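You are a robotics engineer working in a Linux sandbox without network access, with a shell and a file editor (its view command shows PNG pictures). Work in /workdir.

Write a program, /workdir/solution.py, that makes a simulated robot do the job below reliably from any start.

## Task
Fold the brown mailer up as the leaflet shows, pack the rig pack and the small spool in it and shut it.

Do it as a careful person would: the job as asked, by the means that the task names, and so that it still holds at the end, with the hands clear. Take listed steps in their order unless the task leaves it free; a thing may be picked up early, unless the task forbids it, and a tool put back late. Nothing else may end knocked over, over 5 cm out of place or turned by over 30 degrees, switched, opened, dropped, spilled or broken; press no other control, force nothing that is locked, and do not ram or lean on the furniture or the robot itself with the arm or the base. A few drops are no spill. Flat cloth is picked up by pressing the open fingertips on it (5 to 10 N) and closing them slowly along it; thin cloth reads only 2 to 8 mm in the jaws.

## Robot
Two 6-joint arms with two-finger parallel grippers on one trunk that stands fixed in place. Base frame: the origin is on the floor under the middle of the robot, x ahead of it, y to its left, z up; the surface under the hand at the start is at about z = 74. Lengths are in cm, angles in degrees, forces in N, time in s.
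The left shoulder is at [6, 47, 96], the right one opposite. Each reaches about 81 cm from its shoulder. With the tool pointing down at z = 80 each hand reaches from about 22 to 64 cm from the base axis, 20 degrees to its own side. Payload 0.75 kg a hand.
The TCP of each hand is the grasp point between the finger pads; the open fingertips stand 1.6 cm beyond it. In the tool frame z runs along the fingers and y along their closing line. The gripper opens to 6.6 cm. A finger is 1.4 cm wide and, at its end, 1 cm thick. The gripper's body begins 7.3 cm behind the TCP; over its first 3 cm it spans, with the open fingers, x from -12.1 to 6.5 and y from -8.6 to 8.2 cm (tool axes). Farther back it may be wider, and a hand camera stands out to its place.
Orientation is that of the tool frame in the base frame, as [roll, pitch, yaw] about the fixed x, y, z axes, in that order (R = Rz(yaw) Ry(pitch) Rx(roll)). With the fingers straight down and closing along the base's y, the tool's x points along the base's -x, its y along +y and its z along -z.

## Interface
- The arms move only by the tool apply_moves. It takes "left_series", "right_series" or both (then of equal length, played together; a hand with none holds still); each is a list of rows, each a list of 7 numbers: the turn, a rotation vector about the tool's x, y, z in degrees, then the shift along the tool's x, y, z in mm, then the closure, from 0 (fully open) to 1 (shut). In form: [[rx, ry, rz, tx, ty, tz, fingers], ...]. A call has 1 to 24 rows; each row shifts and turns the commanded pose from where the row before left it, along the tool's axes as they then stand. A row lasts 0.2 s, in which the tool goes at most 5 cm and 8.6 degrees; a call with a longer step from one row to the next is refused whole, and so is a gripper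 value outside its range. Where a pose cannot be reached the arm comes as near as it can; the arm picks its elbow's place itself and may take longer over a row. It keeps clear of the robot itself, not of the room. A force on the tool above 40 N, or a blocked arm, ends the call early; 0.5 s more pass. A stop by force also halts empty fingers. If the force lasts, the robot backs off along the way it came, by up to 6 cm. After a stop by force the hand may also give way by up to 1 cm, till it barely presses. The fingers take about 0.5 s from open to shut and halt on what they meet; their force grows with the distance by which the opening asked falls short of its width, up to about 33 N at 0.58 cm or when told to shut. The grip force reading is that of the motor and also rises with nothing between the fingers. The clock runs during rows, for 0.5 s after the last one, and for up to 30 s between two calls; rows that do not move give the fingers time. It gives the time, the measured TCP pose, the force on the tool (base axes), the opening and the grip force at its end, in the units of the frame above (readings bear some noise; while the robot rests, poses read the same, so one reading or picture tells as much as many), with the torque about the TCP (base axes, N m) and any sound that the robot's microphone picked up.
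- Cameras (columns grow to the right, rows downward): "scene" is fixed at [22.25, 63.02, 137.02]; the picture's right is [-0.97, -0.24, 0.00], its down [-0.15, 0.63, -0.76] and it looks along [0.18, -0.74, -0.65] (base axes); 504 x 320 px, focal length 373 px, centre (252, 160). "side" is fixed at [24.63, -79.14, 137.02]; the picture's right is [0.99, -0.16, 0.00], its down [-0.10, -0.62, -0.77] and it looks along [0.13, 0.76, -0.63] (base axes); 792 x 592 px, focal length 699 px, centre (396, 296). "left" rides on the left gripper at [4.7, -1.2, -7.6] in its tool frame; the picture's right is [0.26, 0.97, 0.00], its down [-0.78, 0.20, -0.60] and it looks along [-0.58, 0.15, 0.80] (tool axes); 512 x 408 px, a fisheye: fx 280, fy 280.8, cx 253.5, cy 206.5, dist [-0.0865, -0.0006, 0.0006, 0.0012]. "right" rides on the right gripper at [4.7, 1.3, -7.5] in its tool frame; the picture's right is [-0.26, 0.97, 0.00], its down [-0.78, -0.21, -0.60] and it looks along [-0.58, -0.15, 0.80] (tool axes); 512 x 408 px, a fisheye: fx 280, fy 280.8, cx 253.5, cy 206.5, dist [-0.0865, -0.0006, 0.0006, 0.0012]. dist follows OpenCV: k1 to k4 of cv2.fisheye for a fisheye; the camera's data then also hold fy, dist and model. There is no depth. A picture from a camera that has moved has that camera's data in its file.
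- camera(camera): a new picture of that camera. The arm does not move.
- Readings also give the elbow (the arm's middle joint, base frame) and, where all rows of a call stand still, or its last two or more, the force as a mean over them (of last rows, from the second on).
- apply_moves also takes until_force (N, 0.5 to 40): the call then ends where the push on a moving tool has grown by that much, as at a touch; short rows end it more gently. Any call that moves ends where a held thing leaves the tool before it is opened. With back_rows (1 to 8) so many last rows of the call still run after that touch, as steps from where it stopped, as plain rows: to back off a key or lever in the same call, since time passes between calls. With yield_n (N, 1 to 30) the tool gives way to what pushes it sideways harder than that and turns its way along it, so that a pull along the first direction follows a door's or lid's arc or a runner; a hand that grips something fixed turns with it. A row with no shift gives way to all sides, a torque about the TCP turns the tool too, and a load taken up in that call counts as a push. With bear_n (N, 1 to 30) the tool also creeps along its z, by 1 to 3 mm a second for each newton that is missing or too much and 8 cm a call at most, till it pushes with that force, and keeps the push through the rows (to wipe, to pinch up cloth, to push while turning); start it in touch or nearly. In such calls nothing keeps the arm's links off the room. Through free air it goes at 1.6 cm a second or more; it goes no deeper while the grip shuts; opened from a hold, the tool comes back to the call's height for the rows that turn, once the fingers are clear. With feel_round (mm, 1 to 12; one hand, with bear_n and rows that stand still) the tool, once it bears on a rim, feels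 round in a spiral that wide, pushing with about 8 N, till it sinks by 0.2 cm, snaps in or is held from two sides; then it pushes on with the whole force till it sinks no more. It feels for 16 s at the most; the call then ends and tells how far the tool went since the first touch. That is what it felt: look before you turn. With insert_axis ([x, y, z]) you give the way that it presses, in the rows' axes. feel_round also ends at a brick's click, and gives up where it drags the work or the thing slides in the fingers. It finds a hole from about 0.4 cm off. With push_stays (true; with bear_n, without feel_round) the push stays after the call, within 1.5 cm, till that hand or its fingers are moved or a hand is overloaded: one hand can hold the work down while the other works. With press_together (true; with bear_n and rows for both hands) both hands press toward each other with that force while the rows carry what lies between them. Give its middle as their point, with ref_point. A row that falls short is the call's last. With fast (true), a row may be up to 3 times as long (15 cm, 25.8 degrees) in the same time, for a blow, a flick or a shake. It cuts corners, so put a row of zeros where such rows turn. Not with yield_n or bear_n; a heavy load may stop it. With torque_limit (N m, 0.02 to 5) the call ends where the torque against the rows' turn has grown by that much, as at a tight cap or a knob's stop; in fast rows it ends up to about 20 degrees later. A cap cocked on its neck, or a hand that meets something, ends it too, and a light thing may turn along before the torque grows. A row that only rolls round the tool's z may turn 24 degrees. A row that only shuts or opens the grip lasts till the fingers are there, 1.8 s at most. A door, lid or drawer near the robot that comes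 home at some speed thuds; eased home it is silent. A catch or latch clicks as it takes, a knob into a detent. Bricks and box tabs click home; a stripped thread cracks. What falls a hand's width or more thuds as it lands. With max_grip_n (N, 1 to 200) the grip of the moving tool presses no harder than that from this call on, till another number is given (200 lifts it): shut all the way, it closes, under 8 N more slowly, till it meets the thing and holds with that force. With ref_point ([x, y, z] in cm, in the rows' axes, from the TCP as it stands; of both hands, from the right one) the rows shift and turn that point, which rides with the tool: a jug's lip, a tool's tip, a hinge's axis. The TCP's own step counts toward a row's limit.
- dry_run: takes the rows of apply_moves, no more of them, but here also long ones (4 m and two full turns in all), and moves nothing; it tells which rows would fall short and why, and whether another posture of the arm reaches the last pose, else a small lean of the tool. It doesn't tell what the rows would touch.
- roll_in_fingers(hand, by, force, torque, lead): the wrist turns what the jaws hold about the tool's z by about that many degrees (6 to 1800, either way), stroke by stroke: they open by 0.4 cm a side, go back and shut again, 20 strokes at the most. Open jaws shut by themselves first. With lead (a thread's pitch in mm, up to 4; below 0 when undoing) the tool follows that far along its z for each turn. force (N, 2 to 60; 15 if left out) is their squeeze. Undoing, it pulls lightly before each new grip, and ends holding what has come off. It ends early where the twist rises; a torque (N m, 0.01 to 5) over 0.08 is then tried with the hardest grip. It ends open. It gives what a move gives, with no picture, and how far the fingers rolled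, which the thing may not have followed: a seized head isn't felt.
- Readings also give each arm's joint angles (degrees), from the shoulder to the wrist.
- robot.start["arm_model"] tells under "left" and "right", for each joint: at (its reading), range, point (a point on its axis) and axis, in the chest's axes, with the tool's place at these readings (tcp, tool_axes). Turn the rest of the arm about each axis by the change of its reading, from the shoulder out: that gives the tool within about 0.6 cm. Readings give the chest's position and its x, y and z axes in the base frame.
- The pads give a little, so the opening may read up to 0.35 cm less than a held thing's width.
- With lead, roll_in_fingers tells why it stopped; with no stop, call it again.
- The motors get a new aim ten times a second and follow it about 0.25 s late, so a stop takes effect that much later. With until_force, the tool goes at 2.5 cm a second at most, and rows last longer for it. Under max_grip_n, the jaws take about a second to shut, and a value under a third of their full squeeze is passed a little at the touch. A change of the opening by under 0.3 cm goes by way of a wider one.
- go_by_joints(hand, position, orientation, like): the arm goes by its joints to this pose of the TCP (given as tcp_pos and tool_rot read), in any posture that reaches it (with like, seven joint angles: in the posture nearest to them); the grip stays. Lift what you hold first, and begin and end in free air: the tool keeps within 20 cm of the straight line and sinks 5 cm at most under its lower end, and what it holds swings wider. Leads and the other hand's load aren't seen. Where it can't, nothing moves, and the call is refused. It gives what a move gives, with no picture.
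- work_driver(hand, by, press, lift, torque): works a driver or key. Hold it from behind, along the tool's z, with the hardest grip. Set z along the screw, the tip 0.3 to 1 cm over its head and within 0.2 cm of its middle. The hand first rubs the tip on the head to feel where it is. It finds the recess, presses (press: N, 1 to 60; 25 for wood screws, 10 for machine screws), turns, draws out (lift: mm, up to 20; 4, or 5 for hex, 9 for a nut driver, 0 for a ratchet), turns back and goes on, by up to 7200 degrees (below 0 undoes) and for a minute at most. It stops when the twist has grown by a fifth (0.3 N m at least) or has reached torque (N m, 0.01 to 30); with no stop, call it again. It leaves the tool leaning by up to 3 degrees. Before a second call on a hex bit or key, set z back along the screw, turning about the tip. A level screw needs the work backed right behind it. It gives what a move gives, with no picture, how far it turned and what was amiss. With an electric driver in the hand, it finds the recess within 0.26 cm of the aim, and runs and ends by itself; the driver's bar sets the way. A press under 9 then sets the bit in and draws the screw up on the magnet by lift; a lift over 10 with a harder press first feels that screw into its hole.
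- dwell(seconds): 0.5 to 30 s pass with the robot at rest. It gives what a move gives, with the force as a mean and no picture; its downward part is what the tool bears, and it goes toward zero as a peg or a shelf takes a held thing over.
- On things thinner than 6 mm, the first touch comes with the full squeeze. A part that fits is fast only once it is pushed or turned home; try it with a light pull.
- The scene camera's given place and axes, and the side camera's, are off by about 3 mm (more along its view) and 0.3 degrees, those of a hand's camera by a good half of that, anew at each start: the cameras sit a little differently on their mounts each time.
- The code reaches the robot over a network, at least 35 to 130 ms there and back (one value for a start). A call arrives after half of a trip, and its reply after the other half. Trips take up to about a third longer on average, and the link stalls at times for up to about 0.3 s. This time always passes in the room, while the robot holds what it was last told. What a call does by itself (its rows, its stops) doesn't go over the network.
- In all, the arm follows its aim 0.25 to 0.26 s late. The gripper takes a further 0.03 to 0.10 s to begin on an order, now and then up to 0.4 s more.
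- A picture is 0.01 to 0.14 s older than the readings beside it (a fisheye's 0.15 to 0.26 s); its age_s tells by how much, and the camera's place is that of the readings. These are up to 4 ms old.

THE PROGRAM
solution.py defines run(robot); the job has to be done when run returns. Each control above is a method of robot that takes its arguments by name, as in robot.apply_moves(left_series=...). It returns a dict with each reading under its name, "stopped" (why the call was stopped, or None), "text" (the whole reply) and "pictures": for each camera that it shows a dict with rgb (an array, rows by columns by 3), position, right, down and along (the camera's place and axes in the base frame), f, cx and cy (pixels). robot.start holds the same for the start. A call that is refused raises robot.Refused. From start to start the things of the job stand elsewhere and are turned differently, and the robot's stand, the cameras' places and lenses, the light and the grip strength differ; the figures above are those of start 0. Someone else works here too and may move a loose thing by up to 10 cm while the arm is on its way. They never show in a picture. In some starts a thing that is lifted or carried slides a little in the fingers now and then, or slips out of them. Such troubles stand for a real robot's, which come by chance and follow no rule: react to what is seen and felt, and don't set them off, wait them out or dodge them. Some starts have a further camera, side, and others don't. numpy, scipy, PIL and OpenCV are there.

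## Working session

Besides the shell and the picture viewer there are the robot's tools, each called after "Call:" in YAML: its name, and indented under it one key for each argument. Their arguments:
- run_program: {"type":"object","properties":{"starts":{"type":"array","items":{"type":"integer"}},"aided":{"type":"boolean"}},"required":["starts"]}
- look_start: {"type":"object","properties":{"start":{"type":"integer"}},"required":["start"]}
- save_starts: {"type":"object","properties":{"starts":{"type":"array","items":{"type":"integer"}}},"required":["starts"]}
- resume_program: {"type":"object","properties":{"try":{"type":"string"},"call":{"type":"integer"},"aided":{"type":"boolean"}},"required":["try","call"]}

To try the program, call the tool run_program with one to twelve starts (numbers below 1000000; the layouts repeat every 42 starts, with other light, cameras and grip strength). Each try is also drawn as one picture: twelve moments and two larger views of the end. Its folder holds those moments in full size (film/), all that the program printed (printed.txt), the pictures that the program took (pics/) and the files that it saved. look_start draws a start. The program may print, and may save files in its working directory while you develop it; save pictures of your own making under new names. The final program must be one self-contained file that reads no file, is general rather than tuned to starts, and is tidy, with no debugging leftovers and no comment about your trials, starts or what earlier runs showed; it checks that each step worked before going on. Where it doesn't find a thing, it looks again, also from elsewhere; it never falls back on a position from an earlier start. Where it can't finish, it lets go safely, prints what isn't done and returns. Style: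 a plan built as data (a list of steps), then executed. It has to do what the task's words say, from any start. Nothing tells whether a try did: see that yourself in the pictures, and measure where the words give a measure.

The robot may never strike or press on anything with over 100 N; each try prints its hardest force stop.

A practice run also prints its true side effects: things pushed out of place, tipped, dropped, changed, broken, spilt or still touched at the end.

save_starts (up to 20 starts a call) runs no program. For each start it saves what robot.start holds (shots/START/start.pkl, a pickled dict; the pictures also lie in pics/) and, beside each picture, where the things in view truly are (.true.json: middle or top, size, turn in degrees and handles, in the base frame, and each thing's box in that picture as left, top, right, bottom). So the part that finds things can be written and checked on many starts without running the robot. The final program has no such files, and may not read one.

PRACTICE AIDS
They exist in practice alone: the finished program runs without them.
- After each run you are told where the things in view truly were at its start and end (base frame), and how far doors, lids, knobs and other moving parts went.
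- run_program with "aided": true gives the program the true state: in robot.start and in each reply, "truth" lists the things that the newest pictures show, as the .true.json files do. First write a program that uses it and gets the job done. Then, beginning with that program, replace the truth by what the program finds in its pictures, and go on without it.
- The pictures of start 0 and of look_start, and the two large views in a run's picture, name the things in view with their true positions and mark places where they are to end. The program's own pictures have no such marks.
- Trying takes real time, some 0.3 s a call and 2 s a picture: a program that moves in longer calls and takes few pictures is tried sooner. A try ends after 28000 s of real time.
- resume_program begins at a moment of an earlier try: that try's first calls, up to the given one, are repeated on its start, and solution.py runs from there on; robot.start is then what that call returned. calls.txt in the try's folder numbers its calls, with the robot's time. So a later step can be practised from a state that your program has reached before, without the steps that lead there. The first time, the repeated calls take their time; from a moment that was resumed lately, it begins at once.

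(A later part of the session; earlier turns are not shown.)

Call:
run_program:
  starts: [128,129,130,131,132,133,134,135,136,137,138,139]

```text
start 128: the program ran to its end; ended at 673 s after 443 calls; force stops 0; side effects: none; picture: runs/099_start128/film.png
truly, at the start (base frame, cm): brown mailer middle [32.1, 1.8, 74.1], turned -85.0 degrees; rig pack middle [48.4, -17.0, 75.7], turned -14.0 degrees; brown mailer inside top [32.5, 1.8, 74.3], turned -85.0 degrees; small spool middle [46.1, -26.0, 75.7], turned -14.0 degrees; brown mailer left outer wall middle [31.1, 13.5, 74.1], turned to -0.0 degrees (shut 90.0, open 0.0); brown mailer left back ear middle [39.1, 13.1, 74.1], turned to 0.0 degrees (shut 90.0, open 0.0); brown mailer left wall top middle [30.8, 16.7, 74.1], turned to -0.0 degrees (shut 90.0, open 0.0); brown mailer back wall middle [40.2, 2.5, 74.1], turned to -0.0 degrees (shut 90.0, open 0.0); brown mailer left front ear middle [23.3, 11.8, 74.1], turned to -0.0 degrees (shut 90.0, open 0.0); brown mailer left inner wall middle [30.6, 19.8, 74.1], turned to -0.0 degrees (shut 90.0, open 0.0); brown mailer front wall middle [24.1, 1.1, 74.1], turned to 0.0 degrees (shut 90.0, open 0.0); brown mailer left lid wing middle [47.2, 12.9, 74.1], turned to 0.0 degrees (shut 90.0, open 0.0); brown mailer lid middle [48.0, 3.1, 74.1], turned to -0.0 degrees (shut 90.0, open 0.0); brown mailer right inner wall middle [33.7, -16.3, 74.1], turned to -0.0 degrees (shut 90.0, open 0.0); brown mailer right wall top middle [33.4, -13.2, 74.1], turned to -0.0 degrees (shut 90.0, open 0.0); order board middle [47.2, -21.3, 74.4], turned -14.0 degrees
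truly, at the end (base frame, cm): brown mailer middle [31.7, 10.6, 74.1], turned -100.0 degrees; red beaded hook middle [45.9, -46.2, 75.6], turned -76.0 degrees; blue beaded hook middle [36.2, -47.6, 75.6], turned -96.0 degrees; yellow beaded hook middle [27.7, -45.8, 75.6], turned -82.0 degrees; brown mailer left wall top middle [33.1, 19.0, 79.9], turned to 91.5 degrees (shut 90.0, open 0.0); red rig braid middle [45.8, -56.9, 75.0]; blue rig braid middle [37.0, -57.8, 75.0]; rig parts board middle [37.0, -57.5, 74.7], turned -90.0 degrees; brown mailer left back ear middle [36.2, 18.5, 77.0], turned to 89.4 degrees (shut 90.0, open 0.0); brown mailer left outer wall middle [33.2, 19.3, 77.1], turned to 89.5 degrees (shut 90.0, open 0.0); brown mailer left lid wing middle [33.4, 18.0, 77.9], turned to 93.5 degrees (shut 90.0, open 0.0); brown mailer left inner wall middle [33.1, 18.6, 77.1], turned to 87.8 degrees (shut 90.0, open 0.0); yellow rig braid middle [29.0, -56.3, 75.0]; order board middle [47.2, -21.3, 74.4], turned -14.0 degrees; brown mailer left front ear middle [30.0, 19.5, 77.1], turned to 89.4 degrees (shut 90.0, open 0.0); red lead weight middle [46.0, -65.7, 75.7], turned -95.0 degrees
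truly, parts that move: brown mailer left outer wall turns from 90 (shut) to 0 (open) degrees: -0 at the start, -0 to 90.5 on the way, 89.5 at the end; brown mailer left back ear turns from 90 (shut) to 0 (open) degrees: 0 at the start, -13.9 to 164.8 on the way, 89.4 at the end; brown mailer left wall top turns from 90 (shut) to 0 (open) degrees: -0 at the start, -0 to 98.2 on the way, 91.5 at the end; brown mailer back wall turns from 90 (shut) to 0 (open) degrees: -0 at the start, -0.1 to 133 on the way, 86.3 at the end; brown mailer left front ear turns from 90 (shut) to 0 (open) degrees: -0 at the start, -33.7 to 145.6 on the way, 89.4 at the end; brown mailer left inner wall turns from 90 (shut) to 0 (open) degrees: -0 at the start, -0 to 110.1 on the way, 87.8 at the end; brown mailer front wall turns from 90 (shut) to 0 (open) degrees: 0 at the start, 0 to 150.1 on the way, 84.3 at the end; brown mailer left lid wing turns from 90 (shut) to 0 (open) degrees: 0 at the start, 0 to 164.1 on the way, 93.5 at the end
0 s: survey
70 s: drag
80 s: drag
89 s: ratchet back earL
101 s: ratchet back earL
114 s: ratchet front
129 s: ratchet front
141 s: ratchet front
154 s: crease front
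191 s: carry
207 s: raise back
242 s: hold back
256 s: recline
272 s: fold ear back earL
294 s: fold ear front earL
314 s: fold ear front earL
332 s: right front
348 s: close left
373 s: seat L
382 s: tip up
398 s: fold ear back earR
417 s: fold ear front earR
437 s: close right
468 s: seat R
478 s: pack rig pack
508 s: pack small spool
532 s: hold lid
559 s: clasp lid
581 s: fold wing
596 s: curl tuck
617 s: prop
629 s: tuck in
652 s: press lid

start 129: the program ran to its end; ended at 690 s after 378 calls; force stops 1, the hardest at 40 N; side effects: none; picture: runs/099_start129/film.png
truly, at the start (base frame, cm): brown mailer middle [42.2, 9.3, 74.1], turned -62.0 degrees; rig pack middle [48.8, -25.0, 75.7], turned 10.0 degrees; brown mailer inside top [42.5, 9.5, 74.3], turned -62.0 degrees; small spool middle [50.5, -34.1, 75.7], turned 10.0 degrees; yellow lead weight middle [34.6, -64.7, 75.7], turned -104.0 degrees; blue lead weight middle [42.0, -67.2, 75.7], turned -80.0 degrees; brown mailer front wall middle [35.1, 5.5, 74.1], turned to 0.0 degrees (shut 90.0, open 0.0); brown mailer left front ear middle [30.1, 15.0, 74.1], turned to -0.0 degrees (shut 90.0, open 0.0); yellow rig braid middle [34.1, -56.3, 75.0]; brown mailer left outer wall middle [36.6, 19.6, 74.1], turned to -0.0 degrees (shut 90.0, open 0.0); rig keeper middle [41.0, -93.0, 75.3], turned -90.0 degrees; blue rig braid middle [42.1, -57.8, 75.0]; brown mailer left wall top middle [35.1, 22.5, 74.1], turned to -0.0 degrees (shut 90.0, open 0.0); rig parts board middle [42.0, -57.5, 74.7], turned -90.0 degrees; brown mailer right front ear middle [40.3, -3.9, 74.1], turned to -0.0 degrees (shut 90.0, open 0.0); red lead weight middle [51.0, -65.7, 75.7], turned -95.0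 degrees
truly, at the end (base frame, cm): brown mailer middle [32.0, 12.9, 74.1], turned -90.0 degrees; rig pack middle [48.8, -25.0, 75.7], turned 10.0 degrees; brown mailer inside top [32.4, 12.9, 74.3], turned -90.0 degrees; small spool middle [50.5, -34.1, 75.7], turned 10.0 degrees; brown mailer left lid wing middle [40.5, 22.7, 83.7], turned to 0.2 degrees (shut 90.0, open 0.0); blue beaded hook middle [41.2, -47.6, 75.6], turned -96.0 degrees; yellow beaded hook middle [32.7, -45.8, 75.6], turned -82.0 degrees; red beaded hook middle [50.9, -46.2, 75.6], turned -76.0 degrees; brown mailer tuck flap middle [45.6, 12.9, 89.1], turned to -1.1 degrees (shut 90.0, open 0.0); brown mailer left wall top middle [32.0, 21.4, 80.0], turned to 86.7 degrees (shut 90.0, open 0.0); brown mailer left back ear middle [34.9, 21.4, 76.9], turned to 89.4 degrees (shut 90.0, open 0.0); order board middle [49.6, -29.4, 74.4], turned 10.0 degrees; brown mailer left outer wall middle [32.0, 21.7, 77.1], turned to 89.5 degrees (shut 90.0, open 0.0); brown mailer lid middle [40.5, 12.9, 83.6], turned to -42.9 degrees (shut 90.0, open 0.0); brown mailer left inner wall middle [32.0, 21.0, 77.2], turned to 92.6 degrees (shut 90.0, open 0.0); yellow rig braid middle [34.1, -56.3, 75.0]
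truly, parts that move: brown mailer front wall turns from 90 (shut) to 0 (open) degrees: 0 at the start, 0 to 151.1 on the way, 91 at the end; brown mailer left front ear turns from 90 (shut) to 0 (open) degrees: -0 at the start, -36.8 to 140 on the way, 89.4 at the end; brown mailer left outer wall turns from 90 (shut) to 0 (open) degrees: -0 at the start, -0 to 90.5 on the way, 89.5 at the end; brown mailer left wall top turns from 90 (shut) to 0 (open) degrees: -0 at the start, -0.1 to 95.2 on the way, 86.7 at the end; brown mailer right front ear turns from 90 (shut) to 0 (open) degrees: -0 at the start, -36.8 to 145.8 on the way, 71.4 at the end; brown mailer left inner wall turns from 90 (shut) to 0 (open) degrees: -0 at the start, -0.1 to 112 on the way, 92.6 at the end; brown mailer left back ear turns from 90 (shut) to 0 (open) degrees: 0 at the start, -12.1 to 148.3 on the way, 89.4 at the end; brown mailer left lid wing turns from 90 (shut) to 0 (open) degrees: 0 at the start, 0 to 0.3 on the way, 0.2 at the end
0 s: survey
73 s: drag
84 s: ratchet back earL
97 s: ratchet back earL
110 s: carry
128 s: ratchet front
144 s: ratchet front
156 s: ratchet front
Trying again: stopped in row 8 (left hand): the force on the tool passed its limit at 40 N (the readings are from after the stop); the commanded pose is now the measured one.
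169 s: ratchet front
183 s: crease front
224 s: carry
240 s: raise back
275 s: hold back
288 s: recline
307 s: fold ear back earL
329 s: fold ear front earL
350 s: right front
371 s: close left
408 s: seat L
417 s: tip up
440 s: fold ear back earR
459 s: fold ear front earR
479 s: fold ear back earR
534 s: close right
584 s: tip up
600 s: fold ear back earR
Trying again: the right arm has no room for the mailer.
638 s: tip up
645 s: fold ear back earR
Trying again: the right arm has no room for the mailer.
Not done: closing the right side, packing the rig pack, packing the small spool, folding the wings and the tuck flap in and shutting the lid.

start 130: the program ran to its end; ended at 667 s after 439 calls; force stops 0; side effects: none; picture: runs/099_start130/film.png
truly, at the start (base frame, cm): brown mailer middle [30.9, 6.6, 74.1], turned -57.0 degrees; rig pack middle [48.0, -28.4, 75.7], turned 74.0 degrees; brown mailer inside top [31.2, 6.8, 74.3], turned -57.0 degrees; small spool middle [56.9, -31.0, 75.7], turned 74.0 degrees; brown mailer front wall middle [24.2, 2.2, 74.1], turned to 0.0 degrees (shut 90.0, open 0.0); brown mailer left outer wall middle [24.4, 16.4, 74.1], turned to -0.0 degrees (shut 90.0, open 0.0); brown mailer back wall middle [37.6, 11.1, 74.1], turned to -0.0 degrees (shut 90.0, open 0.0); brown mailer left front ear middle [18.4, 11.2, 74.1], turned to -0.0 degrees (shut 90.0, open 0.0); brown mailer left back ear middle [31.6, 19.9, 74.1], turned to 0.0 degrees (shut 90.0, open 0.0); brown mailer left wall top middle [22.6, 19.1, 74.1], turned to -0.0 degrees (shut 90.0, open 0.0); brown mailer right outer wall middle [37.4, -3.2, 74.1], turned to -0.0 degrees (shut 90.0, open 0.0); brown mailer left inner wall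 middle [20.9, 21.7, 74.1], turned to -0.0 degrees (shut 90.0, open 0.0); brown mailer right front ear middle [30.2, -6.7, 74.1], turned to -0.0 degrees (shut 90.0, open 0.0); brown mailer right back ear middle [43.4, 2.0, 74.1], turned to 0.0 degrees (shut 90.0, open 0.0); brown mailer lid middle [44.2, 15.4, 74.1], turned to -0.0 degrees (shut 90.0, open 0.0); brown mailer right wall top middle [39.2, -5.9, 74.1], turned to -0.0 degrees (shut 90.0, open 0.0)
truly, at the end (base frame, cm): brown mailer middle [31.6, 11.1, 74.1], turned -100.0 degrees; red beaded hook middle [45.9, -46.2, 75.6], turned -76.0 degrees; blue beaded hook middle [36.2, -47.6, 75.6], turned -96.0 degrees; yellow beaded hook middle [27.7, -45.8, 75.6], turned -82.0 degrees; order board middle [52.3, -29.7, 74.4], turned 74.0 degrees; brown mailer left wall top middle [33.1, 19.5, 79.9], turned to 91.7 degrees (shut 90.0, open 0.0); red rig braid middle [45.8, -56.9, 75.0]; blue rig braid middle [37.1, -57.8, 75.0]; rig parts board middle [37.0, -57.5, 74.7], turned -90.0 degrees; brown mailer left outer wall middle [33.1, 19.8, 77.1], turned to 89.5 degrees (shut 90.0, open 0.0); yellow rig braid middle [29.1, -56.3, 75.0]; brown mailer left lid wing middle [33.4, 18.4, 77.6], turned to 95.6 degrees (shut 90.0, open 0.0); brown mailer left inner wall middle [33.0, 19.1, 77.1], turned to 87.6 degrees (shut 90.0, open 0.0); brown mailer left front ear middle [29.9, 20.0, 77.1], turned to 89.4 degrees (shut 90.0, open 0.0); red lead weight middle [46.0, -65.7, 75.7], turned -95.0 degrees; yellow lead weight middle [29.6, -64.7, 75.7], turned -104.0 degrees
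truly, parts that move: brown mailer front wall turns from 90 (shut) to 0 (open) degrees: 0 at the start, 0 to 149.4 on the way, 84.2 at the end; brown mailer left outer wall turns from 90 (shut) to 0 (open) degrees: -0 at the start, -0.1 to 90.5 on the way, 89.5 at the end; brown mailer back wall turns from 90 (shut) to 0 (open) degrees: -0 at the start, -0.2 to 134.6 on the way, 87.4 at the end; brown mailer left front ear turns from 90 (shut) to 0 (open) degrees: -0 at the start, -30.3 to 144 on the way, 89.4 at the end; brown mailer left back ear turns from 90 (shut) to 0 (open) degrees: 0 at the start, -14.7 to 155.1 on the way, 89.4 at the end; brown mailer left wall top turns from 90 (shut) to 0 (open) degrees: -0 at the start, -0 to 98.3 on the way, 91.7 at the end; brown mailer right outer wall turns from 90 (shut) to 0 (open) degrees: -0 at the start, -0.1 to 90.5 on the way, 89.5 at the end; brown mailer left inner wall turns from 90 (shut) to 0 (open) degrees: -0 at the start, -0 to 111.1 on the way, 87.6 at the end
0 s: survey
69 s: drag
79 s: drag
88 s: ratchet back earL
100 s: ratchet back earL
113 s: carry
129 s: ratchet front
144 s: ratchet front
156 s: ratchet front
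167 s: crease front
204 s: raise back
237 s: hold back
251 s: recline
268 s: fold ear back earL
290 s: fold ear front earL
311 s: right front
330 s: close left
355 s: seat L
363 s: tip up
385 s: fold ear back earR
403 s: fold ear front earR
423 s: close right
458 s: seat R
466 s: pack rig pack
498 s: pack small spool
524 s: hold lid
544 s: clasp lid
566 s: fold wing
581 s: curl tuck
602 s: prop
625 s: tuck in
645 s: press lid

start 131: the program ran to its end; ended at 659 s after 431 calls; force stops 0; side effects: none; picture: runs/099_start131/film.png
truly, at the start (base frame, cm): brown mailer middle [36.6, 16.7, 74.1], turned -68.0 degrees; rig pack middle [44.3, -14.0, 75.7], turned -111.0 degrees; brown mailer inside top [36.9, 16.8, 74.3], turned -68.0 degrees; small spool middle [35.6, -10.7, 75.7], turned -111.0 degrees; order board middle [40.1, -12.4, 74.4], turned -111.0 degrees; brown mailer left lid wing middle [47.8, 31.7, 74.1], turned to 0.0 degrees (shut 90.0, open 0.0); brown mailer left back ear middle [40.0, 29.6, 74.1], turned to 0.0 degrees (shut 90.0, open 0.0); brown mailer lid middle [51.4, 22.5, 74.1], turned to -0.0 degrees (shut 90.0, open 0.0); brown mailer back wall middle [44.1, 19.7, 74.1], turned to -0.0 degrees (shut 90.0, open 0.0); brown mailer right inner wall middle [43.2, -0.2, 74.1], turned to -0.0 degrees (shut 90.0, open 0.0); brown mailer right front ear middle [33.1, 3.8, 74.1], turned to -0.0 degrees (shut 90.0, open 0.0); brown mailer right wall top middle [42.0, 2.8, 74.1], turned to -0.0 degrees (shut 90.0, open 0.0); brown mailer tuck flap middle [58.4, 25.3, 74.1], turned to -0.0 degrees (shut 90.0, open 0.0); brown mailer right outer wall middle [40.9, 5.8, 74.1], turned to -0.0 degrees (shut 90.0, open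 0.0); brown mailer left outer wall middle [32.2, 27.6, 74.1], turned to -0.0 degrees (shut 90.0, open 0.0); brown mailer left wall top middle [31.1, 30.6, 74.1], turned to -0.0 degrees (shut 90.0, open 0.0)
truly, at the end (base frame, cm): brown mailer middle [31.8, 10.4, 74.1], turned -99.0 degrees; blue rig braid middle [37.0, -42.8, 75.0]; red rig braid middle [45.8, -41.9, 75.0]; blue beaded hook middle [36.2, -32.6, 75.6], turned -96.0 degrees; red beaded hook middle [45.9, -31.2, 75.6], turned -76.0 degrees; rig parts board middle [37.0, -42.5, 74.7], turned -90.0 degrees; red lead weight middle [46.0, -50.7, 75.7], turned -95.0 degrees; blue lead weight middle [37.0, -52.2, 75.7], turned -80.0 degrees; brown mailer left wall top middle [33.2, 18.8, 79.9], turned to 91.4 degrees (shut 90.0, open 0.0); yellow rig braid middle [29.1, -41.3, 75.0]; yellow lead weight middle [29.6, -49.7, 75.7], turned -104.0 degrees; yellow beaded hook middle [27.7, -30.8, 75.6], turned -82.0 degrees; brown mailer left outer wall middle [33.3, 19.1, 77.1], turned to 89.5 degrees (shut 90.0, open 0.0); brown mailer left back ear middle [36.2, 18.3, 77.0], turned to 89.4 degrees (shut 90.0, open 0.0); brown mailer left lid wing middle [33.6, 17.7, 77.6], turned to 93.7 degrees (shut 90.0, open 0.0); brown mailer left inner wall middle [33.2, 18.4, 77.1], turned to 87.9 degrees (shut 90.0, open 0.0)
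truly, parts that move: brown mailer left lid wing turns from 90 (shut) to 0 (open) degrees: 0 at the start, -0.1 to 164.6 on the way, 93.7 at the end; brown mailer left back ear turns from 90 (shut) to 0 (open) degrees: 0 at the start, -18.8 to 156.8 on the way, 89.4 at the end; brown mailer lid turns from 90 (shut) to 0 (open) degrees: -0 at the start, -84.8 to 95.8 on the way, 95.7 at the end; brown mailer back wall turns from 90 (shut) to 0 (open) degrees: -0 at the start, -0.2 to 134 on the way, 86.9 at the end; brown mailer right inner wall turns from 90 (shut) to 0 (open) degrees: -0 at the start, -0 to 111.7 on the way, 89.2 at the end; brown mailer right front ear turns from 90 (shut) to 0 (open) degrees: -0 at the start, -42.5 to 142 on the way, 89.4 at the end; brown mailer right wall top turns from 90 (shut) to 0 (open) degrees: -0 at the start, -0 to 98 on the way, 90.1 at the end; brown mailer tuck flap turns from 90 (shut) to 0 (open) degrees: -0 at the start, -2.1 to 109.3 on the way, 83.2 at the end
0 s: survey
69 s: ratchet back earL
84 s: ratchet back earL
96 s: carry
113 s: ratchet front
127 s: ratchet front
139 s: ratchet front
152 s: crease front
191 s: raise back
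223 s: hold back
238 s: recline
254 s: fold ear back earL
276 s: fold ear front earL
298 s: right front
318 s: close left
343 s: seat L
352 s: tip up
368 s: fold ear back earR
386 s: fold ear front earR
404 s: fold ear front earR
423 s: close right
465 s: seat R
474 s: pack rig pack
502 s: pack small spool
528 s: hold lid
546 s: clasp lid
564 s: fold wing
579 s: curl tuck
603 s: prop
616 s: tuck in
637 s: press lid

start 132: the program ran to its end; ended at 716 s after 457 calls; force stops 0; side effects: none; picture: runs/099_start132/film.png
truly, at the start (base frame, cm): brown mailer middle [34.1, 13.1, 74.1], turned -96.0 degrees; rig pack middle [33.8, -16.5, 75.7], turned 54.0 degrees; brown mailer inside top [34.5, 13.1, 74.3], turned -96.0 degrees; small spool middle [41.3, -21.9, 75.7], turned 54.0 degrees; brown mailer left back ear middle [43.0, 23.0, 74.1], turned to 0.0 degrees (shut 90.0, open 0.0); brown mailer left outer wall middle [35.2, 24.8, 74.1], turned to -0.0 degrees (shut 90.0, open 0.0); brown mailer left wall top middle [35.6, 28.1, 74.1], turned to -0.0 degrees (shut 90.0, open 0.0); brown mailer back wall middle [42.1, 12.3, 74.1], turned to -0.0 degrees (shut 90.0, open 0.0); brown mailer left lid wing middle [50.9, 21.3, 74.1], turned to 0.0 degrees (shut 90.0, open 0.0); brown mailer left inner wall middle [35.9, 31.2, 74.1], turned to -0.0 degrees (shut 90.0, open 0.0); brown mailer lid middle [49.9, 11.5, 74.1], turned to -0.0 degrees (shut 90.0, open 0.0); brown mailer left front ear middle [27.3, 24.6, 74.1], turned to -0.0 degrees (shut 90.0, open 0.0); order board middle [37.4, -19.1, 74.4], turned 54.0 degrees; brown mailer front wall middle [26.1, 13.9, 74.1], turned to 0.0 degrees (shut 90.0, open 0.0); brown mailer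 right inner wall middle [32.3, -4.9, 74.1], turned to -0.0 degrees (shut 90.0, open 0.0); brown mailer tuck flap middle [57.4, 10.8, 74.1], turned to -0.0 degrees (shut 90.0, open 0.0)
truly, at the end (base frame, cm): brown mailer middle [31.3, 10.8, 74.1], turned -102.0 degrees; red beaded hook middle [45.9, -36.2, 75.6], turned -76.0 degrees; blue beaded hook middle [36.2, -37.6, 75.6], turned -96.0 degrees; red rig braid middle [45.8, -46.9, 75.0]; blue rig braid middle [37.0, -47.8, 75.0]; rig parts board middle [37.0, -47.5, 74.7], turned -90.0 degrees; yellow beaded hook middle [27.7, -35.8, 75.6], turned -82.0 degrees; yellow rig braid middle [29.0, -46.3, 75.0]; brown mailer left wall top middle [33.0, 19.2, 79.9], turned to 92.4 degrees (shut 90.0, open 0.0); red lead weight middle [46.0, -55.7, 75.7], turned -95.0 degrees; blue lead weight middle [37.0, -57.2, 75.7], turned -80.0 degrees; yellow lead weight middle [29.6, -54.7, 75.7], turned -104.0 degrees; brown mailer left outer wall middle [33.1, 19.5, 77.1], turned to 89.5 degrees (shut 90.0, open 0.0); brown mailer left lid wing middle [33.3, 18.2, 77.7], turned to 91.5 degrees (shut 90.0, open 0.0); brown mailer left inner wall middle [32.9, 18.8, 77.1], turned to 86.9 degrees (shut 90.0, open 0.0); brown mailer left front ear middle [29.9, 19.8, 77.1], turned to 89.4 degrees (shut 90.0, open 0.0)
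truly, parts that move: brown mailer left back ear turns from 90 (shut) to 0 (open) degrees: 0 at the start, -16 to 150.5 on the way, 89.4 at the end; brown mailer left outer wall turns from 90 (shut) to 0 (open) degrees: -0 at the start, -0 to 90.5 on the way, 89.5 at the end; brown mailer left wall top turns from 90 (shut) to 0 (open) degrees: -0 at the start, -0.1 to 99.3 on the way, 92.4 at the end; brown mailer back wall turns from 90 (shut) to 0 (open) degrees: -0 at the start, -0.2 to 133.7 on the way, 87 at the end; brown mailer left lid wing turns from 90 (shut) to 0 (open) degrees: 0 at the start, -0.1 to 162.9 on the way, 91.5 at the end; brown mailer left inner wall turns from 90 (shut) to 0 (open) degrees: -0 at the start, -0.1 to 110.9 on the way, 86.9 at the end; brown mailer lid turns from 90 (shut) to 0 (open) degrees: -0 at the start, -78 to 94.9 on the way, 94.9 at the end; brown mailer left front ear turns from 90 (shut) to 0 (open) degrees: -0 at the start, -36.6 to 148.7 on the way, 89.4 at the end
0 s: survey
69 s: drag
80 s: ratchet back earL
92 s: ratchet back earL
104 s: carry
120 s: ratchet front
135 s: ratchet front
147 s: ratchet front
160 s: crease front
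199 s: raise back
231 s: hold back
246 s: recline
265 s: fold ear back earL
287 s: fold ear front earL
309 s: fold ear front earL
327 s: right front
344 s: close left
369 s: seat L
379 s: tip up
401 s: fold ear back earR
420 s: fold ear front earR
441 s: fold ear front earR
459 s: close right
494 s: seat R
504 s: pack rig pack
536 s: pack small spool
562 s: hold lid
581 s: clasp lid
609 s: fold wing
624 s: curl tuck
646 s: prop
673 s: tuck in
695 s: press lid

start 133: the program ran to its end; ended at 733 s after 468 calls; force stops 0; side effects: none; picture: runs/099_start133/film.png
truly, at the start (base frame, cm): brown mailer middle [33.1, 13.1, 74.1], turned -73.0 degrees; rig pack middle [37.9, -22.4, 75.7], turned -104.0 degrees; brown mailer inside top [33.5, 13.3, 74.3], turned -73.0 degrees; small spool middle [28.8, -20.2, 75.7], turned -104.0 degrees; brown mailer back wall middle [40.8, 15.6, 74.1], turned to -0.0 degrees (shut 90.0, open 0.0); brown mailer left back ear middle [37.5, 25.8, 74.1], turned to 0.0 degrees (shut 90.0, open 0.0); brown mailer lid middle [48.3, 17.9, 74.1], turned to -0.0 degrees (shut 90.0, open 0.0); brown mailer left outer wall middle [29.6, 24.4, 74.1], turned to -0.0 degrees (shut 90.0, open 0.0); brown mailer left lid wing middle [45.4, 27.3, 74.1], turned to 0.0 degrees (shut 90.0, open 0.0); brown mailer right back ear middle [43.9, 5.3, 74.1], turned to 0.0 degrees (shut 90.0, open 0.0); brown mailer left wall top middle [28.6, 27.4, 74.1], turned to -0.0 degrees (shut 90.0, open 0.0); brown mailer front wall middle [25.5, 10.7, 74.1], turned to 0.0 degrees (shut 90.0, open 0.0); brown mailer right outer wall middle [36.7, 1.9, 74.1], turned to -0.0 degrees (shut 90.0, open 0.0); brown mailer right lid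 wing middle [51.3, 8.6, 74.1], turned to 0.0 degrees (shut 90.0, open 0.0); brown mailer left front ear middle [22.4, 21.0, 74.1], turned to -0.0 degrees (shut 90.0, open 0.0); brown mailer left inner wall middle [27.7, 30.4, 74.1], turned to -0.0 degrees (shut 90.0, open 0.0)
truly, at the end (base frame, cm): brown mailer middle [31.0, 10.1, 74.1], turned -100.0 degrees; red beaded hook middle [45.9, -36.2, 75.6], turned -76.0 degrees; blue beaded hook middle [36.2, -37.6, 75.6], turned -96.0 degrees; red rig braid middle [45.8, -46.9, 75.0]; blue rig braid middle [37.0, -47.8, 75.0]; rig parts board middle [37.0, -47.5, 74.7], turned -90.0 degrees; yellow beaded hook middle [27.7, -35.8, 75.6], turned -82.0 degrees; yellow rig braid middle [29.0, -46.3, 75.0]; red lead weight middle [46.0, -55.7, 75.7], turned -95.0 degrees; blue lead weight middle [37.0, -57.2, 75.7], turned -80.0 degrees; brown mailer left wall top middle [32.5, 18.5, 79.9], turned to 92.2 degrees (shut 90.0, open 0.0); yellow lead weight middle [29.6, -54.7, 75.7], turned -104.0 degrees; brown mailer left outer wall middle [32.5, 18.9, 77.1], turned to 89.5 degrees (shut 90.0, open 0.0); order board middle [33.5, -21.3, 74.4], turned -104.0 degrees; brown mailer left lid wing middle [32.7, 17.5, 77.6], turned to 93.4 degrees (shut 90.0, open 0.0); brown mailer left inner wall middle [32.4, 18.2, 77.1], turned to 87.1 degrees (shut 90.0, open 0.0)
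truly, parts that move: brown mailer back wall turns from 90 (shut) to 0 (open) degrees: -0 at the start, -0.3 to 133.8 on the way, 88.3 at the end; brown mailer left back ear turns from 90 (shut) to 0 (open) degrees: 0 at the start, -14.9 to 167.7 on the way, 89.4 at the end; brown mailer lid turns from 90 (shut) to 0 (open) degrees: -0 at the start, -79.8 to 94 on the way, 94 at the end; brown mailer left outer wall turns from 90 (shut) to 0 (open) degrees: -0 at the start, -0 to 90.5 on the way, 89.5 at the end; brown mailer left lid wing turns from 90 (shut) to 0 (open) degrees: 0 at the start, 0 to 163.8 on the way, 93.4 at the end; brown mailer right back ear turns from 90 (shut) to 0 (open) degrees: 0 at the start, -1.8 to 155.1 on the way, 89.4 at the end; brown mailer left wall top turns from 90 (shut) to 0 (open) degrees: -0 at the start, -0 to 98.2 on the way, 92.2 at the end; brown mailer front wall turns from 90 (shut) to 0 (open) degrees: 0 at the start, 0 to 151.4 on the way, 84.3 at the end
0 s: survey
66 s: drag
76 s: ratchet back earL
88 s: ratchet back earL
100 s: carry
116 s: ratchet front
130 s: ratchet front
143 s: ratchet front
154 s: crease front
192 s: carry
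207 s: raise back
241 s: hold back
253 s: recline
269 s: fold ear back earL
319 s: fold ear front earL
338 s: fold ear front earL
355 s: right front
372 s: close left
396 s: seat L
406 s: tip up
428 s: fold ear back earR
447 s: fold ear front earR
465 s: fold ear front earR
482 s: fold ear front earR
498 s: close right
537 s: seat R
545 s: pack rig pack
575 s: pack small spool
606 s: hold lid
625 s: clasp lid
648 s: fold wing
662 s: curl tuck
683 s: prop
694 s: tuck in
714 s: press lid

start 134: the program ran to its end; ended at 703 s after 448 calls; force stops 0; side effects: none; picture: runs/099_start134/film.png
truly, at the start (base frame, cm): brown mailer middle [37.9, 9.3, 74.1], turned -60.0 degrees; rig pack middle [46.7, -27.6, 75.7], turned -103.0 degrees; brown mailer inside top [38.3, 9.5, 74.3], turned -60.0 degrees; small spool middle [37.6, -25.5, 75.7], turned -103.0 degrees; order board middle [42.3, -26.6, 74.4], turned -103.0 degrees; brown mailer front wall middle [31.0, 5.3, 74.1], turned to 0.0 degrees (shut 90.0, open 0.0); brown mailer left front ear middle [25.7, 14.7, 74.1], turned to -0.0 degrees (shut 90.0, open 0.0); brown mailer right front ear middle [36.4, -4.0, 74.1], turned to -0.0 degrees (shut 90.0, open 0.0); brown mailer left outer wall middle [32.1, 19.5, 74.1], turned to -0.0 degrees (shut 90.0, open 0.0); brown mailer right inner wall middle [46.9, -6.4, 74.1], turned to -0.0 degrees (shut 90.0, open 0.0); brown mailer left wall top middle [30.4, 22.3, 74.1], turned to -0.0 degrees (shut 90.0, open 0.0); brown mailer right wall top middle [45.4, -3.7, 74.1], turned to -0.0 degrees (shut 90.0, open 0.0); brown mailer right outer wall middle [43.8, -0.9, 74.1], turned to -0.0 degrees (shut 90.0, open 0.0); brown mailer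 back wall middle [44.9, 13.3, 74.1], turned to -0.0 degrees (shut 90.0, open 0.0); brown mailer left inner wall middle [28.9, 25.0, 74.1], turned to -0.0 degrees (shut 90.0, open 0.0); brown mailer left back ear middle [39.4, 22.6, 74.1], turned to 0.0 degrees (shut 90.0, open 0.0)
truly, at the end (base frame, cm): brown mailer middle [32.0, 10.6, 74.1], turned -102.0 degrees; red beaded hook middle [45.9, -46.2, 75.6], turned -76.0 degrees; blue beaded hook middle [36.2, -47.6, 75.6], turned -96.0 degrees; order board middle [42.3, -26.6, 74.4], turned -103.0 degrees; yellow beaded hook middle [27.7, -45.8, 75.6], turned -82.0 degrees; brown mailer left wall top middle [33.8, 18.9, 79.9], turned to 91.0 degrees (shut 90.0, open 0.0); red rig braid middle [45.8, -56.9, 75.0]; blue rig braid middle [37.0, -57.8, 75.0]; rig parts board middle [37.0, -57.5, 74.7], turned -90.0 degrees; brown mailer left outer wall middle [33.8, 19.3, 77.1], turned to 89.5 degrees (shut 90.0, open 0.0); brown mailer left back ear middle [36.8, 18.3, 77.1], turned to 89.4 degrees (shut 90.0, open 0.0); brown mailer left lid wing middle [34.2, 17.9, 77.8], turned to 91.8 degrees (shut 90.0, open 0.0); brown mailer left inner wall middle [33.7, 18.6, 77.1], turned to 88.3 degrees (shut 90.0, open 0.0); yellow rig braid middle [29.0, -56.3, 75.0]; brown mailer left front ear middle [30.6, 19.6, 77.1], turned to 89.4 degrees (shut 90.0, open 0.0); red lead weight middle [46.0, -65.7, 75.7], turned -95.0 degrees
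truly, parts that move: brown mailer front wall turns from 90 (shut) to 0 (open) degrees: 0 at the start, 0 to 150.3 on the way, 84 at the end; brown mailer left front ear turns from 90 (shut) to 0 (open) degrees: -0 at the start, -34.5 to 149 on the way, 89.4 at the end; brown mailer right front ear turns from 90 (shut) to 0 (open) degrees: -0 at the start, -34.5 to 143.5 on the way, 89.4 at the end; brown mailer left outer wall turns from 90 (shut) to 0 (open) degrees: -0 at the start, -0.6 to 90.4 on the way, 89.5 at the end; brown mailer right inner wall turns from 90 (shut) to 0 (open) degrees: -0 at the start, -0 to 111.8 on the way, 87.8 at the end; brown mailer left wall top turns from 90 (shut) to 0 (open) degrees: -0 at the start, -0 to 98.2 on the way, 91 at the end; brown mailer right wall top turns from 90 (shut) to 0 (open) degrees: -0 at the start, -0.2 to 97.7 on the way, 91.5 at the end; brown mailer right outer wall turns from 90 (shut) to 0 (open) degrees: -0 at the start, -0.1 to 90.5 on the way, 89.5 at the end
0 s: survey
68 s: drag
77 s: ratchet back earL
89 s: ratchet back earL
101 s: carry
118 s: ratchet front
132 s: ratchet front
143 s: ratchet front
154 s: crease front
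192 s: raise back
Trying again: the left arm does not reach.
203 s: raise back
240 s: hold back
256 s: recline
272 s: fold ear back earL
324 s: fold ear front earL
344 s: right front
358 s: close left
385 s: seat L
395 s: tip up
410 s: fold ear back earR
429 s: fold ear front earR
448 s: fold ear front earR
466 s: close right
502 s: seat R
510 s: pack rig pack
538 s: pack small spool
566 s: hold lid
585 s: clasp lid
607 s: fold wing
622 s: curl tuck
645 s: prop
663 s: tuck in
684 s: press lid

start 135: the program ran to its end; ended at 789 s after 497 calls; force stops 1, the hardest at 40 N; side effects: none; picture: runs/099_start135/film.png
truly, at the start (base frame, cm): brown mailer middle [41.8, 16.6, 74.1], turned -67.0 degrees; rig pack middle [46.1, -23.7, 75.7], turned 179.0 degrees; brown mailer inside top [42.2, 16.7, 74.3], turned -67.0 degrees; small spool middle [46.2, -14.4, 75.7], turned 179.0 degrees; brown mailer right front ear middle [38.6, 3.6, 74.1], turned to -0.0 degrees (shut 90.0, open 0.0); brown mailer left back ear middle [44.9, 29.5, 74.1], turned to 0.0 degrees (shut 90.0, open 0.0); brown mailer left outer wall middle [37.3, 27.4, 74.1], turned to -0.0 degrees (shut 90.0, open 0.0); order board middle [46.1, -19.2, 74.4], turned 179.0 degrees; brown mailer left wall top middle [36.0, 30.4, 74.1], turned to -0.0 degrees (shut 90.0, open 0.0); brown mailer back wall middle [49.2, 19.7, 74.1], turned to -0.0 degrees (shut 90.0, open 0.0); brown mailer right inner wall middle [48.8, -0.2, 74.1], turned to -0.0 degrees (shut 90.0, open 0.0); brown mailer left inner wall middle [34.8, 33.3, 74.1], turned to -0.0 degrees (shut 90.0, open 0.0); brown mailer right wall top middle [47.6, 2.7, 74.1], turned to -0.0 degrees (shut 90.0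, open 0.0); brown mailer left front ear middle [30.3, 23.4, 74.1], turned to -0.0 degrees (shut 90.0, open 0.0); brown mailer left lid wing middle [52.7, 31.8, 74.1], turned to 0.0 degrees (shut 90.0, open 0.0); brown mailer right outer wall middle [46.3, 5.7, 74.1], turned to -0.0 degrees (shut 90.0, open 0.0)
truly, at the end (base frame, cm): brown mailer middle [31.4, 10.4, 74.1], turned -99.0 degrees; blue beaded hook middle [41.2, -37.6, 75.6], turned -96.0 degrees; yellow beaded hook middle [32.7, -35.8, 75.6], turned -82.0 degrees; red beaded hook middle [50.9, -36.2, 75.6], turned -76.0 degrees; blue rig braid middle [42.0, -47.8, 75.0]; yellow rig braid middle [34.0, -46.3, 75.0]; rig parts board middle [42.0, -47.5, 74.7], turned -90.0 degrees; red rig braid middle [50.8, -46.9, 75.0]; brown mailer left wall top middle [32.8, 18.8, 79.9], turned to 92.1 degrees (shut 90.0, open 0.0); yellow lead weight middle [34.6, -54.7, 75.7], turned -104.0 degrees; blue lead weight middle [42.0, -57.2, 75.7], turned -80.0 degrees; brown mailer left outer wall middle [32.8, 19.1, 77.1], turned to 89.5 degrees (shut 90.0, open 0.0); red lead weight middle [51.0, -55.7, 75.7], turned -95.0 degrees; brown mailer left lid wing middle [33.1, 17.8, 77.7], turned to 94.1 degrees (shut 90.0, open 0.0); brown mailer left inner wall middle [32.7, 18.4, 77.1], turned to 87.2 degrees (shut 90.0, open 0.0); brown mailer left front ear middle [29.7, 19.3, 77.1], turned to 89.4 degrees (shut 90.0, open 0.0)
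truly, parts that move: brown mailer right front ear turns from 90 (shut) to 0 (open) degrees: -0 at the start, -42.2 to 152.1 on the way, 89.4 at the end; brown mailer left back ear turns from 90 (shut) to 0 (open) degrees: 0 at the start, -12.5 to 161.8 on the way, 89.4 at the end; brown mailer left outer wall turns from 90 (shut) to 0 (open) degrees: -0 at the start, -0 to 90.4 on the way, 89.5 at the end; brown mailer left wall top turns from 90 (shut) to 0 (open) degrees: -0 at the start, -0.1 to 98.4 on the way, 92.1 at the end; brown mailer back wall turns from 90 (shut) to 0 (open) degrees: -0 at the start, -0.1 to 132.8 on the way, 87 at the end; brown mailer right inner wall turns from 90 (shut) to 0 (open) degrees: -0 at the start, -0.1 to 110 on the way, 84.9 at the end; brown mailer left inner wall turns from 90 (shut) to 0 (open) degrees: -0 at the start, -0.1 to 110.9 on the way, 87.2 at the end; brown mailer right wall top turns from 90 (shut) to 0 (open) degrees: -0 at the start, -0.1 to 99 on the way, 94.4 at the end
0 s: survey
64 s: drag
75 s: ratchet back earL
87 s: ratchet back earL
100 s: ratchet back earL
112 s: ratchet front
Trying again: stopped in row 2 (left hand): the force on the tool passed its limit at 40 N (the readings are from after the stop); the commanded pose is now the measured one.
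125 s: ratchet front
137 s: ratchet front
148 s: ratchet front
159 s: crease front
199 s: carry
216 s: raise back
249 s: hold back
305 s: recline
346 s: fold ear back earL
368 s: fold ear front earL
386 s: fold ear front earL
401 s: right front
418 s: close left
443 s: seat L
451 s: tip up
473 s: fold ear back earR
492 s: fold ear back earR
512 s: fold ear front earR
527 s: fold ear front earR
544 s: close right
575 s: seat R
585 s: pack rig pack
619 s: pack small spool
645 s: hold lid
674 s: clasp lid
696 s: fold wing
719 s: curl tuck
740 s: prop
750 s: tuck in
770 s: press lid

start 136: the program ran to its end; ended at 881 s after 506 calls; force stops 0; side effects: none; picture: runs/099_start136/film.png
truly, at the start (base frame, cm): brown mailer middle [36.9, 19.1, 74.1], turned -121.0 degrees; rig pack middle [39.0, -18.9, 75.7], turned 80.0 degrees; brown mailer inside top [37.2, 18.9, 74.3], turned -121.0 degrees; small spool middle [48.1, -20.5, 75.7], turned 80.0 degrees; brown mailer right outer wall middle [30.9, 9.0, 74.1], turned to -0.0 degrees (shut 90.0, open 0.0); brown mailer right front ear middle [24.6, 13.9, 74.1], turned to -0.0 degrees (shut 90.0, open 0.0); brown mailer right wall top middle [29.2, 6.2, 74.1], turned to -0.0 degrees (shut 90.0, open 0.0); brown mailer right back ear middle [38.2, 5.9, 74.1], turned to 0.0 degrees (shut 90.0, open 0.0); brown mailer front wall middle [30.0, 23.2, 74.1], turned to 0.0 degrees (shut 90.0, open 0.0); brown mailer right inner wall middle [27.6, 3.5, 74.1], turned to -0.0 degrees (shut 90.0, open 0.0); brown mailer back wall middle [43.8, 15.0, 74.1], turned to -0.0 degrees (shut 90.0, open 0.0); order board middle [43.4, -19.7, 74.4], turned 80.0 degrees; brown mailer right lid wing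 middle [45.6, 2.5, 74.1], turned to 0.0 degrees (shut 90.0, open 0.0); brown mailer lid middle [50.6, 11.0, 74.1], turned to -0.0 degrees (shut 90.0, open 0.0); brown mailer left outer wall middle [42.9, 29.2, 74.1], turned to -0.0 degrees (shut 90.0, open 0.0); brown mailer left front ear middle [35.6, 32.4, 74.1], turned to -0.0 degrees (shut 90.0, open 0.0)
truly, at the end (base frame, cm): brown mailer middle [30.8, 10.0, 74.1], turned -100.0 degrees; blue beaded hook middle [41.2, -37.6, 75.6], turned -96.0 degrees; yellow beaded hook middle [32.7, -35.8, 75.6], turned -82.0 degrees; blue rig braid middle [42.0, -47.8, 75.0]; red beaded hook middle [50.9, -36.2, 75.6], turned -76.0 degrees; yellow rig braid middle [34.0, -46.3, 75.0]; rig parts board middle [42.0, -47.5, 74.7], turned -90.0 degrees; red rig braid middle [50.8, -46.9, 75.0]; yellow lead weight middle [34.6, -54.7, 75.7], turned -104.0 degrees; brown mailer left wall top middle [32.4, 18.4, 80.0], turned to 90.5 degrees (shut 90.0, open 0.0); blue lead weight middle [42.0, -57.2, 75.7], turned -80.0 degrees; red lead weight middle [51.0, -55.7, 75.7], turned -95.0 degrees; brown mailer left back ear middle [35.5, 17.8, 77.1], turned to 89.4 degrees (shut 90.0, open 0.0); brown mailer left outer wall middle [32.5, 18.7, 77.1], turned to 89.5 degrees (shut 90.0, open 0.0); brown mailer left lid wing middle [32.9, 17.3, 77.6], turned to 93.6 degrees (shut 90.0, open 0.0); brown mailer left inner wall middle [32.3, 18.0, 77.1], turned to 88.8 degrees (shut 90.0, open 0.0)
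truly, parts that move: brown mailer right outer wall turns from 90 (shut) to 0 (open) degrees: -0 at the start, -0.1 to 90.5 on the way, 89.4 at the end; brown mailer right front ear turns from 90 (shut) to 0 (open) degrees: -0 at the start, -64.4 to 1.3 on the way, -58.8 at the end; brown mailer right wall top turns from 90 (shut) to 0 (open) degrees: -0 at the start, -0 to 96.9 on the way, 93.9 at the end; brown mailer right back ear turns from 90 (shut) to 0 (open) degrees: 0 at the start, -1.8 to 154.7 on the way, 89.4 at the end; brown mailer front wall turns from 90 (shut) to 0 (open) degrees: 0 at the start, 0 to 151.6 on the way, 83.6 at the end; brown mailer right inner wall turns from 90 (shut) to 0 (open) degrees: -0 at the start, -0 to 110.6 on the way, 85.4 at the end; brown mailer back wall turns from 90 (shut) to 0 (open) degrees: -0 at the start, -0.1 to 133 on the way, 85.2 at the end; brown mailer right lid wing turns from 90 (shut) to 0 (open) degrees: 0 at the start, 0 to 172 on the way, 103.2 at the end
0 s: survey
68 s: drag
79 s: drag
88 s: drag
97 s: drag
107 s: ratchet back earL
121 s: ratchet back earL
133 s: carry
148 s: ratchet front
163 s: ratchet front
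175 s: ratchet front
187 s: crease front
225 s: raise back
258 s: hold back
274 s: recline
294 s: fold ear back earL
317 s: fold ear front earL
338 s: fold ear front earL
355 s: right front
375 s: close left
402 s: seat L
411 s: tip up
428 s: fold ear back earR
452 s: fold ear front earR
Trying again: a row fell short.
469 s: tip up
495 s: fold ear front earR
530 s: close right
596 s: seat R
613 s: pack rig pack
656 s: pack small spool
686 s: hold lid
706 s: clasp lid
745 s: fold wing
769 s: curl tuck
795 s: prop
831 s: tuck in
853 s: press lid

start 137: the program ran to its end; ended at 656 s after 445 calls; force stops 0; side effects: none; picture: runs/099_start137/film.png
truly, at the start (base frame, cm): brown mailer middle [40.9, 15.8, 74.1], turned -96.0 degrees; rig pack middle [46.9, -14.2, 75.7], turned -85.0 degrees; brown mailer inside top [41.3, 15.7, 74.3], turned -96.0 degrees; small spool middle [37.6, -15.0, 75.7], turned -85.0 degrees; brown mailer left outer wall middle [42.0, 27.5, 74.1], turned to -0.0 degrees (shut 90.0, open 0.0); brown mailer left wall top middle [42.3, 30.7, 74.1], turned to -0.0 degrees (shut 90.0, open 0.0); brown mailer left back ear middle [49.8, 25.7, 74.1], turned to 0.0 degrees (shut 90.0, open 0.0); brown mailer left inner wall middle [42.7, 33.8, 74.1], turned to -0.0 degrees (shut 90.0, open 0.0); brown mailer left front ear middle [34.1, 27.2, 74.1], turned to -0.0 degrees (shut 90.0, open 0.0); brown mailer back wall middle [48.9, 15.0, 74.1], turned to -0.0 degrees (shut 90.0, open 0.0); brown mailer left lid wing middle [57.7, 24.0, 74.1], turned to 0.0 degrees (shut 90.0, open 0.0); brown mailer front wall middle [32.9, 16.6, 74.1], turned to 0.0 degrees (shut 90.0, open 0.0); brown mailer right inner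 wall middle [39.1, -2.3, 74.1], turned to -0.0 degrees (shut 90.0, open 0.0); order board middle [42.4, -14.6, 74.4], turned -85.0 degrees; brown mailer lid middle [56.8, 14.2, 74.1], turned to -0.0 degrees (shut 90.0, open 0.0); brown mailer right wall top middle [39.4, 0.9, 74.1], turned to -0.0 degrees (shut 90.0, open 0.0)
truly, at the end (base frame, cm): brown mailer middle [31.7, 10.1, 74.1], turned -97.0 degrees; blue beaded hook middle [41.2, -37.6, 75.6], turned -96.0 degrees; yellow beaded hook middle [32.7, -35.8, 75.6], turned -82.0 degrees; blue rig braid middle [42.0, -47.8, 75.0]; red beaded hook middle [50.9, -36.2, 75.6], turned -76.0 degrees; yellow rig braid middle [34.1, -46.3, 75.0]; rig parts board middle [42.0, -47.5, 74.7], turned -90.0 degrees; red rig braid middle [50.8, -46.9, 75.0]; brown mailer left wall top middle [32.8, 18.6, 79.9], turned to 91.3 degrees (shut 90.0, open 0.0); yellow lead weight middle [34.6, -54.7, 75.7], turned -104.0 degrees; blue lead weight middle [42.0, -57.2, 75.7], turned -80.0 degrees; brown mailer left outer wall middle [32.8, 18.9, 77.1], turned to 89.5 degrees (shut 90.0, open 0.0); brown mailer left lid wing middle [33.2, 17.6, 77.6], turned to 93.4 degrees (shut 90.0, open 0.0); red lead weight middle [51.0, -55.7, 75.7], turned -95.0 degrees; brown mailer left inner wall middle [32.7, 18.2, 77.1], turned to 88.0 degrees (shut 90.0, open 0.0); brown mailer left front ear middle [29.6, 19.0, 77.1], turned to 89.4 degrees (shut 90.0, open 0.0)
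truly, parts that move: brown mailer left outer wall turns from 90 (shut) to 0 (open) degrees: -0 at the start, -0 to 90.5 on the way, 89.5 at the end; brown mailer left wall top turns from 90 (shut) to 0 (open) degrees: -0 at the start, -0 to 98.7 on the way, 91.3 at the end; brown mailer left back ear turns from 90 (shut) to 0 (open) degrees: 0 at the start, -14 to 154.2 on the way, 89.4 at the end; brown mailer left inner wall turns from 90 (shut) to 0 (open) degrees: -0 at the start, -0 to 111.5 on the way, 88 at the end; brown mailer left front ear turns from 90 (shut) to 0 (open) degrees: -0 at the start, -43.1 to 156 on the way, 89.4 at the end; brown mailer back wall turns from 90 (shut) to 0 (open) degrees: -0 at the start, -0 to 131.6 on the way, 87.3 at the end; brown mailer left lid wing turns from 90 (shut) to 0 (open) degrees: 0 at the start, 0 to 164.1 on the way, 93.4 at the end; brown mailer front wall turns from 90 (shut) to 0 (open) degrees: 0 at the start, 0 to 152.8 on the way, 84 at the end
0 s: survey
67 s: drag
76 s: ratchet back earL
88 s: ratchet back earL
100 s: carry
115 s: ratchet front
130 s: ratchet front
141 s: ratchet front
153 s: crease front
190 s: carry
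206 s: raise back
238 s: hold back
252 s: recline
268 s: fold ear back earL
288 s: fold ear front earL
306 s: right front
323 s: close left
353 s: seat L
361 s: tip up
383 s: fold ear back earR
401 s: fold ear front earR
420 s: close right
459 s: seat R
468 s: pack rig pack
498 s: pack small spool
521 s: hold lid
541 s: clasp lid
562 s: fold wing
576 s: curl tuck
600 s: prop
613 s: tuck in
635 s: press lid

start 138: the program ran to its end; ended at 979 s after 599 calls; force stops 0; side effects: none; picture: runs/099_start138/film.png
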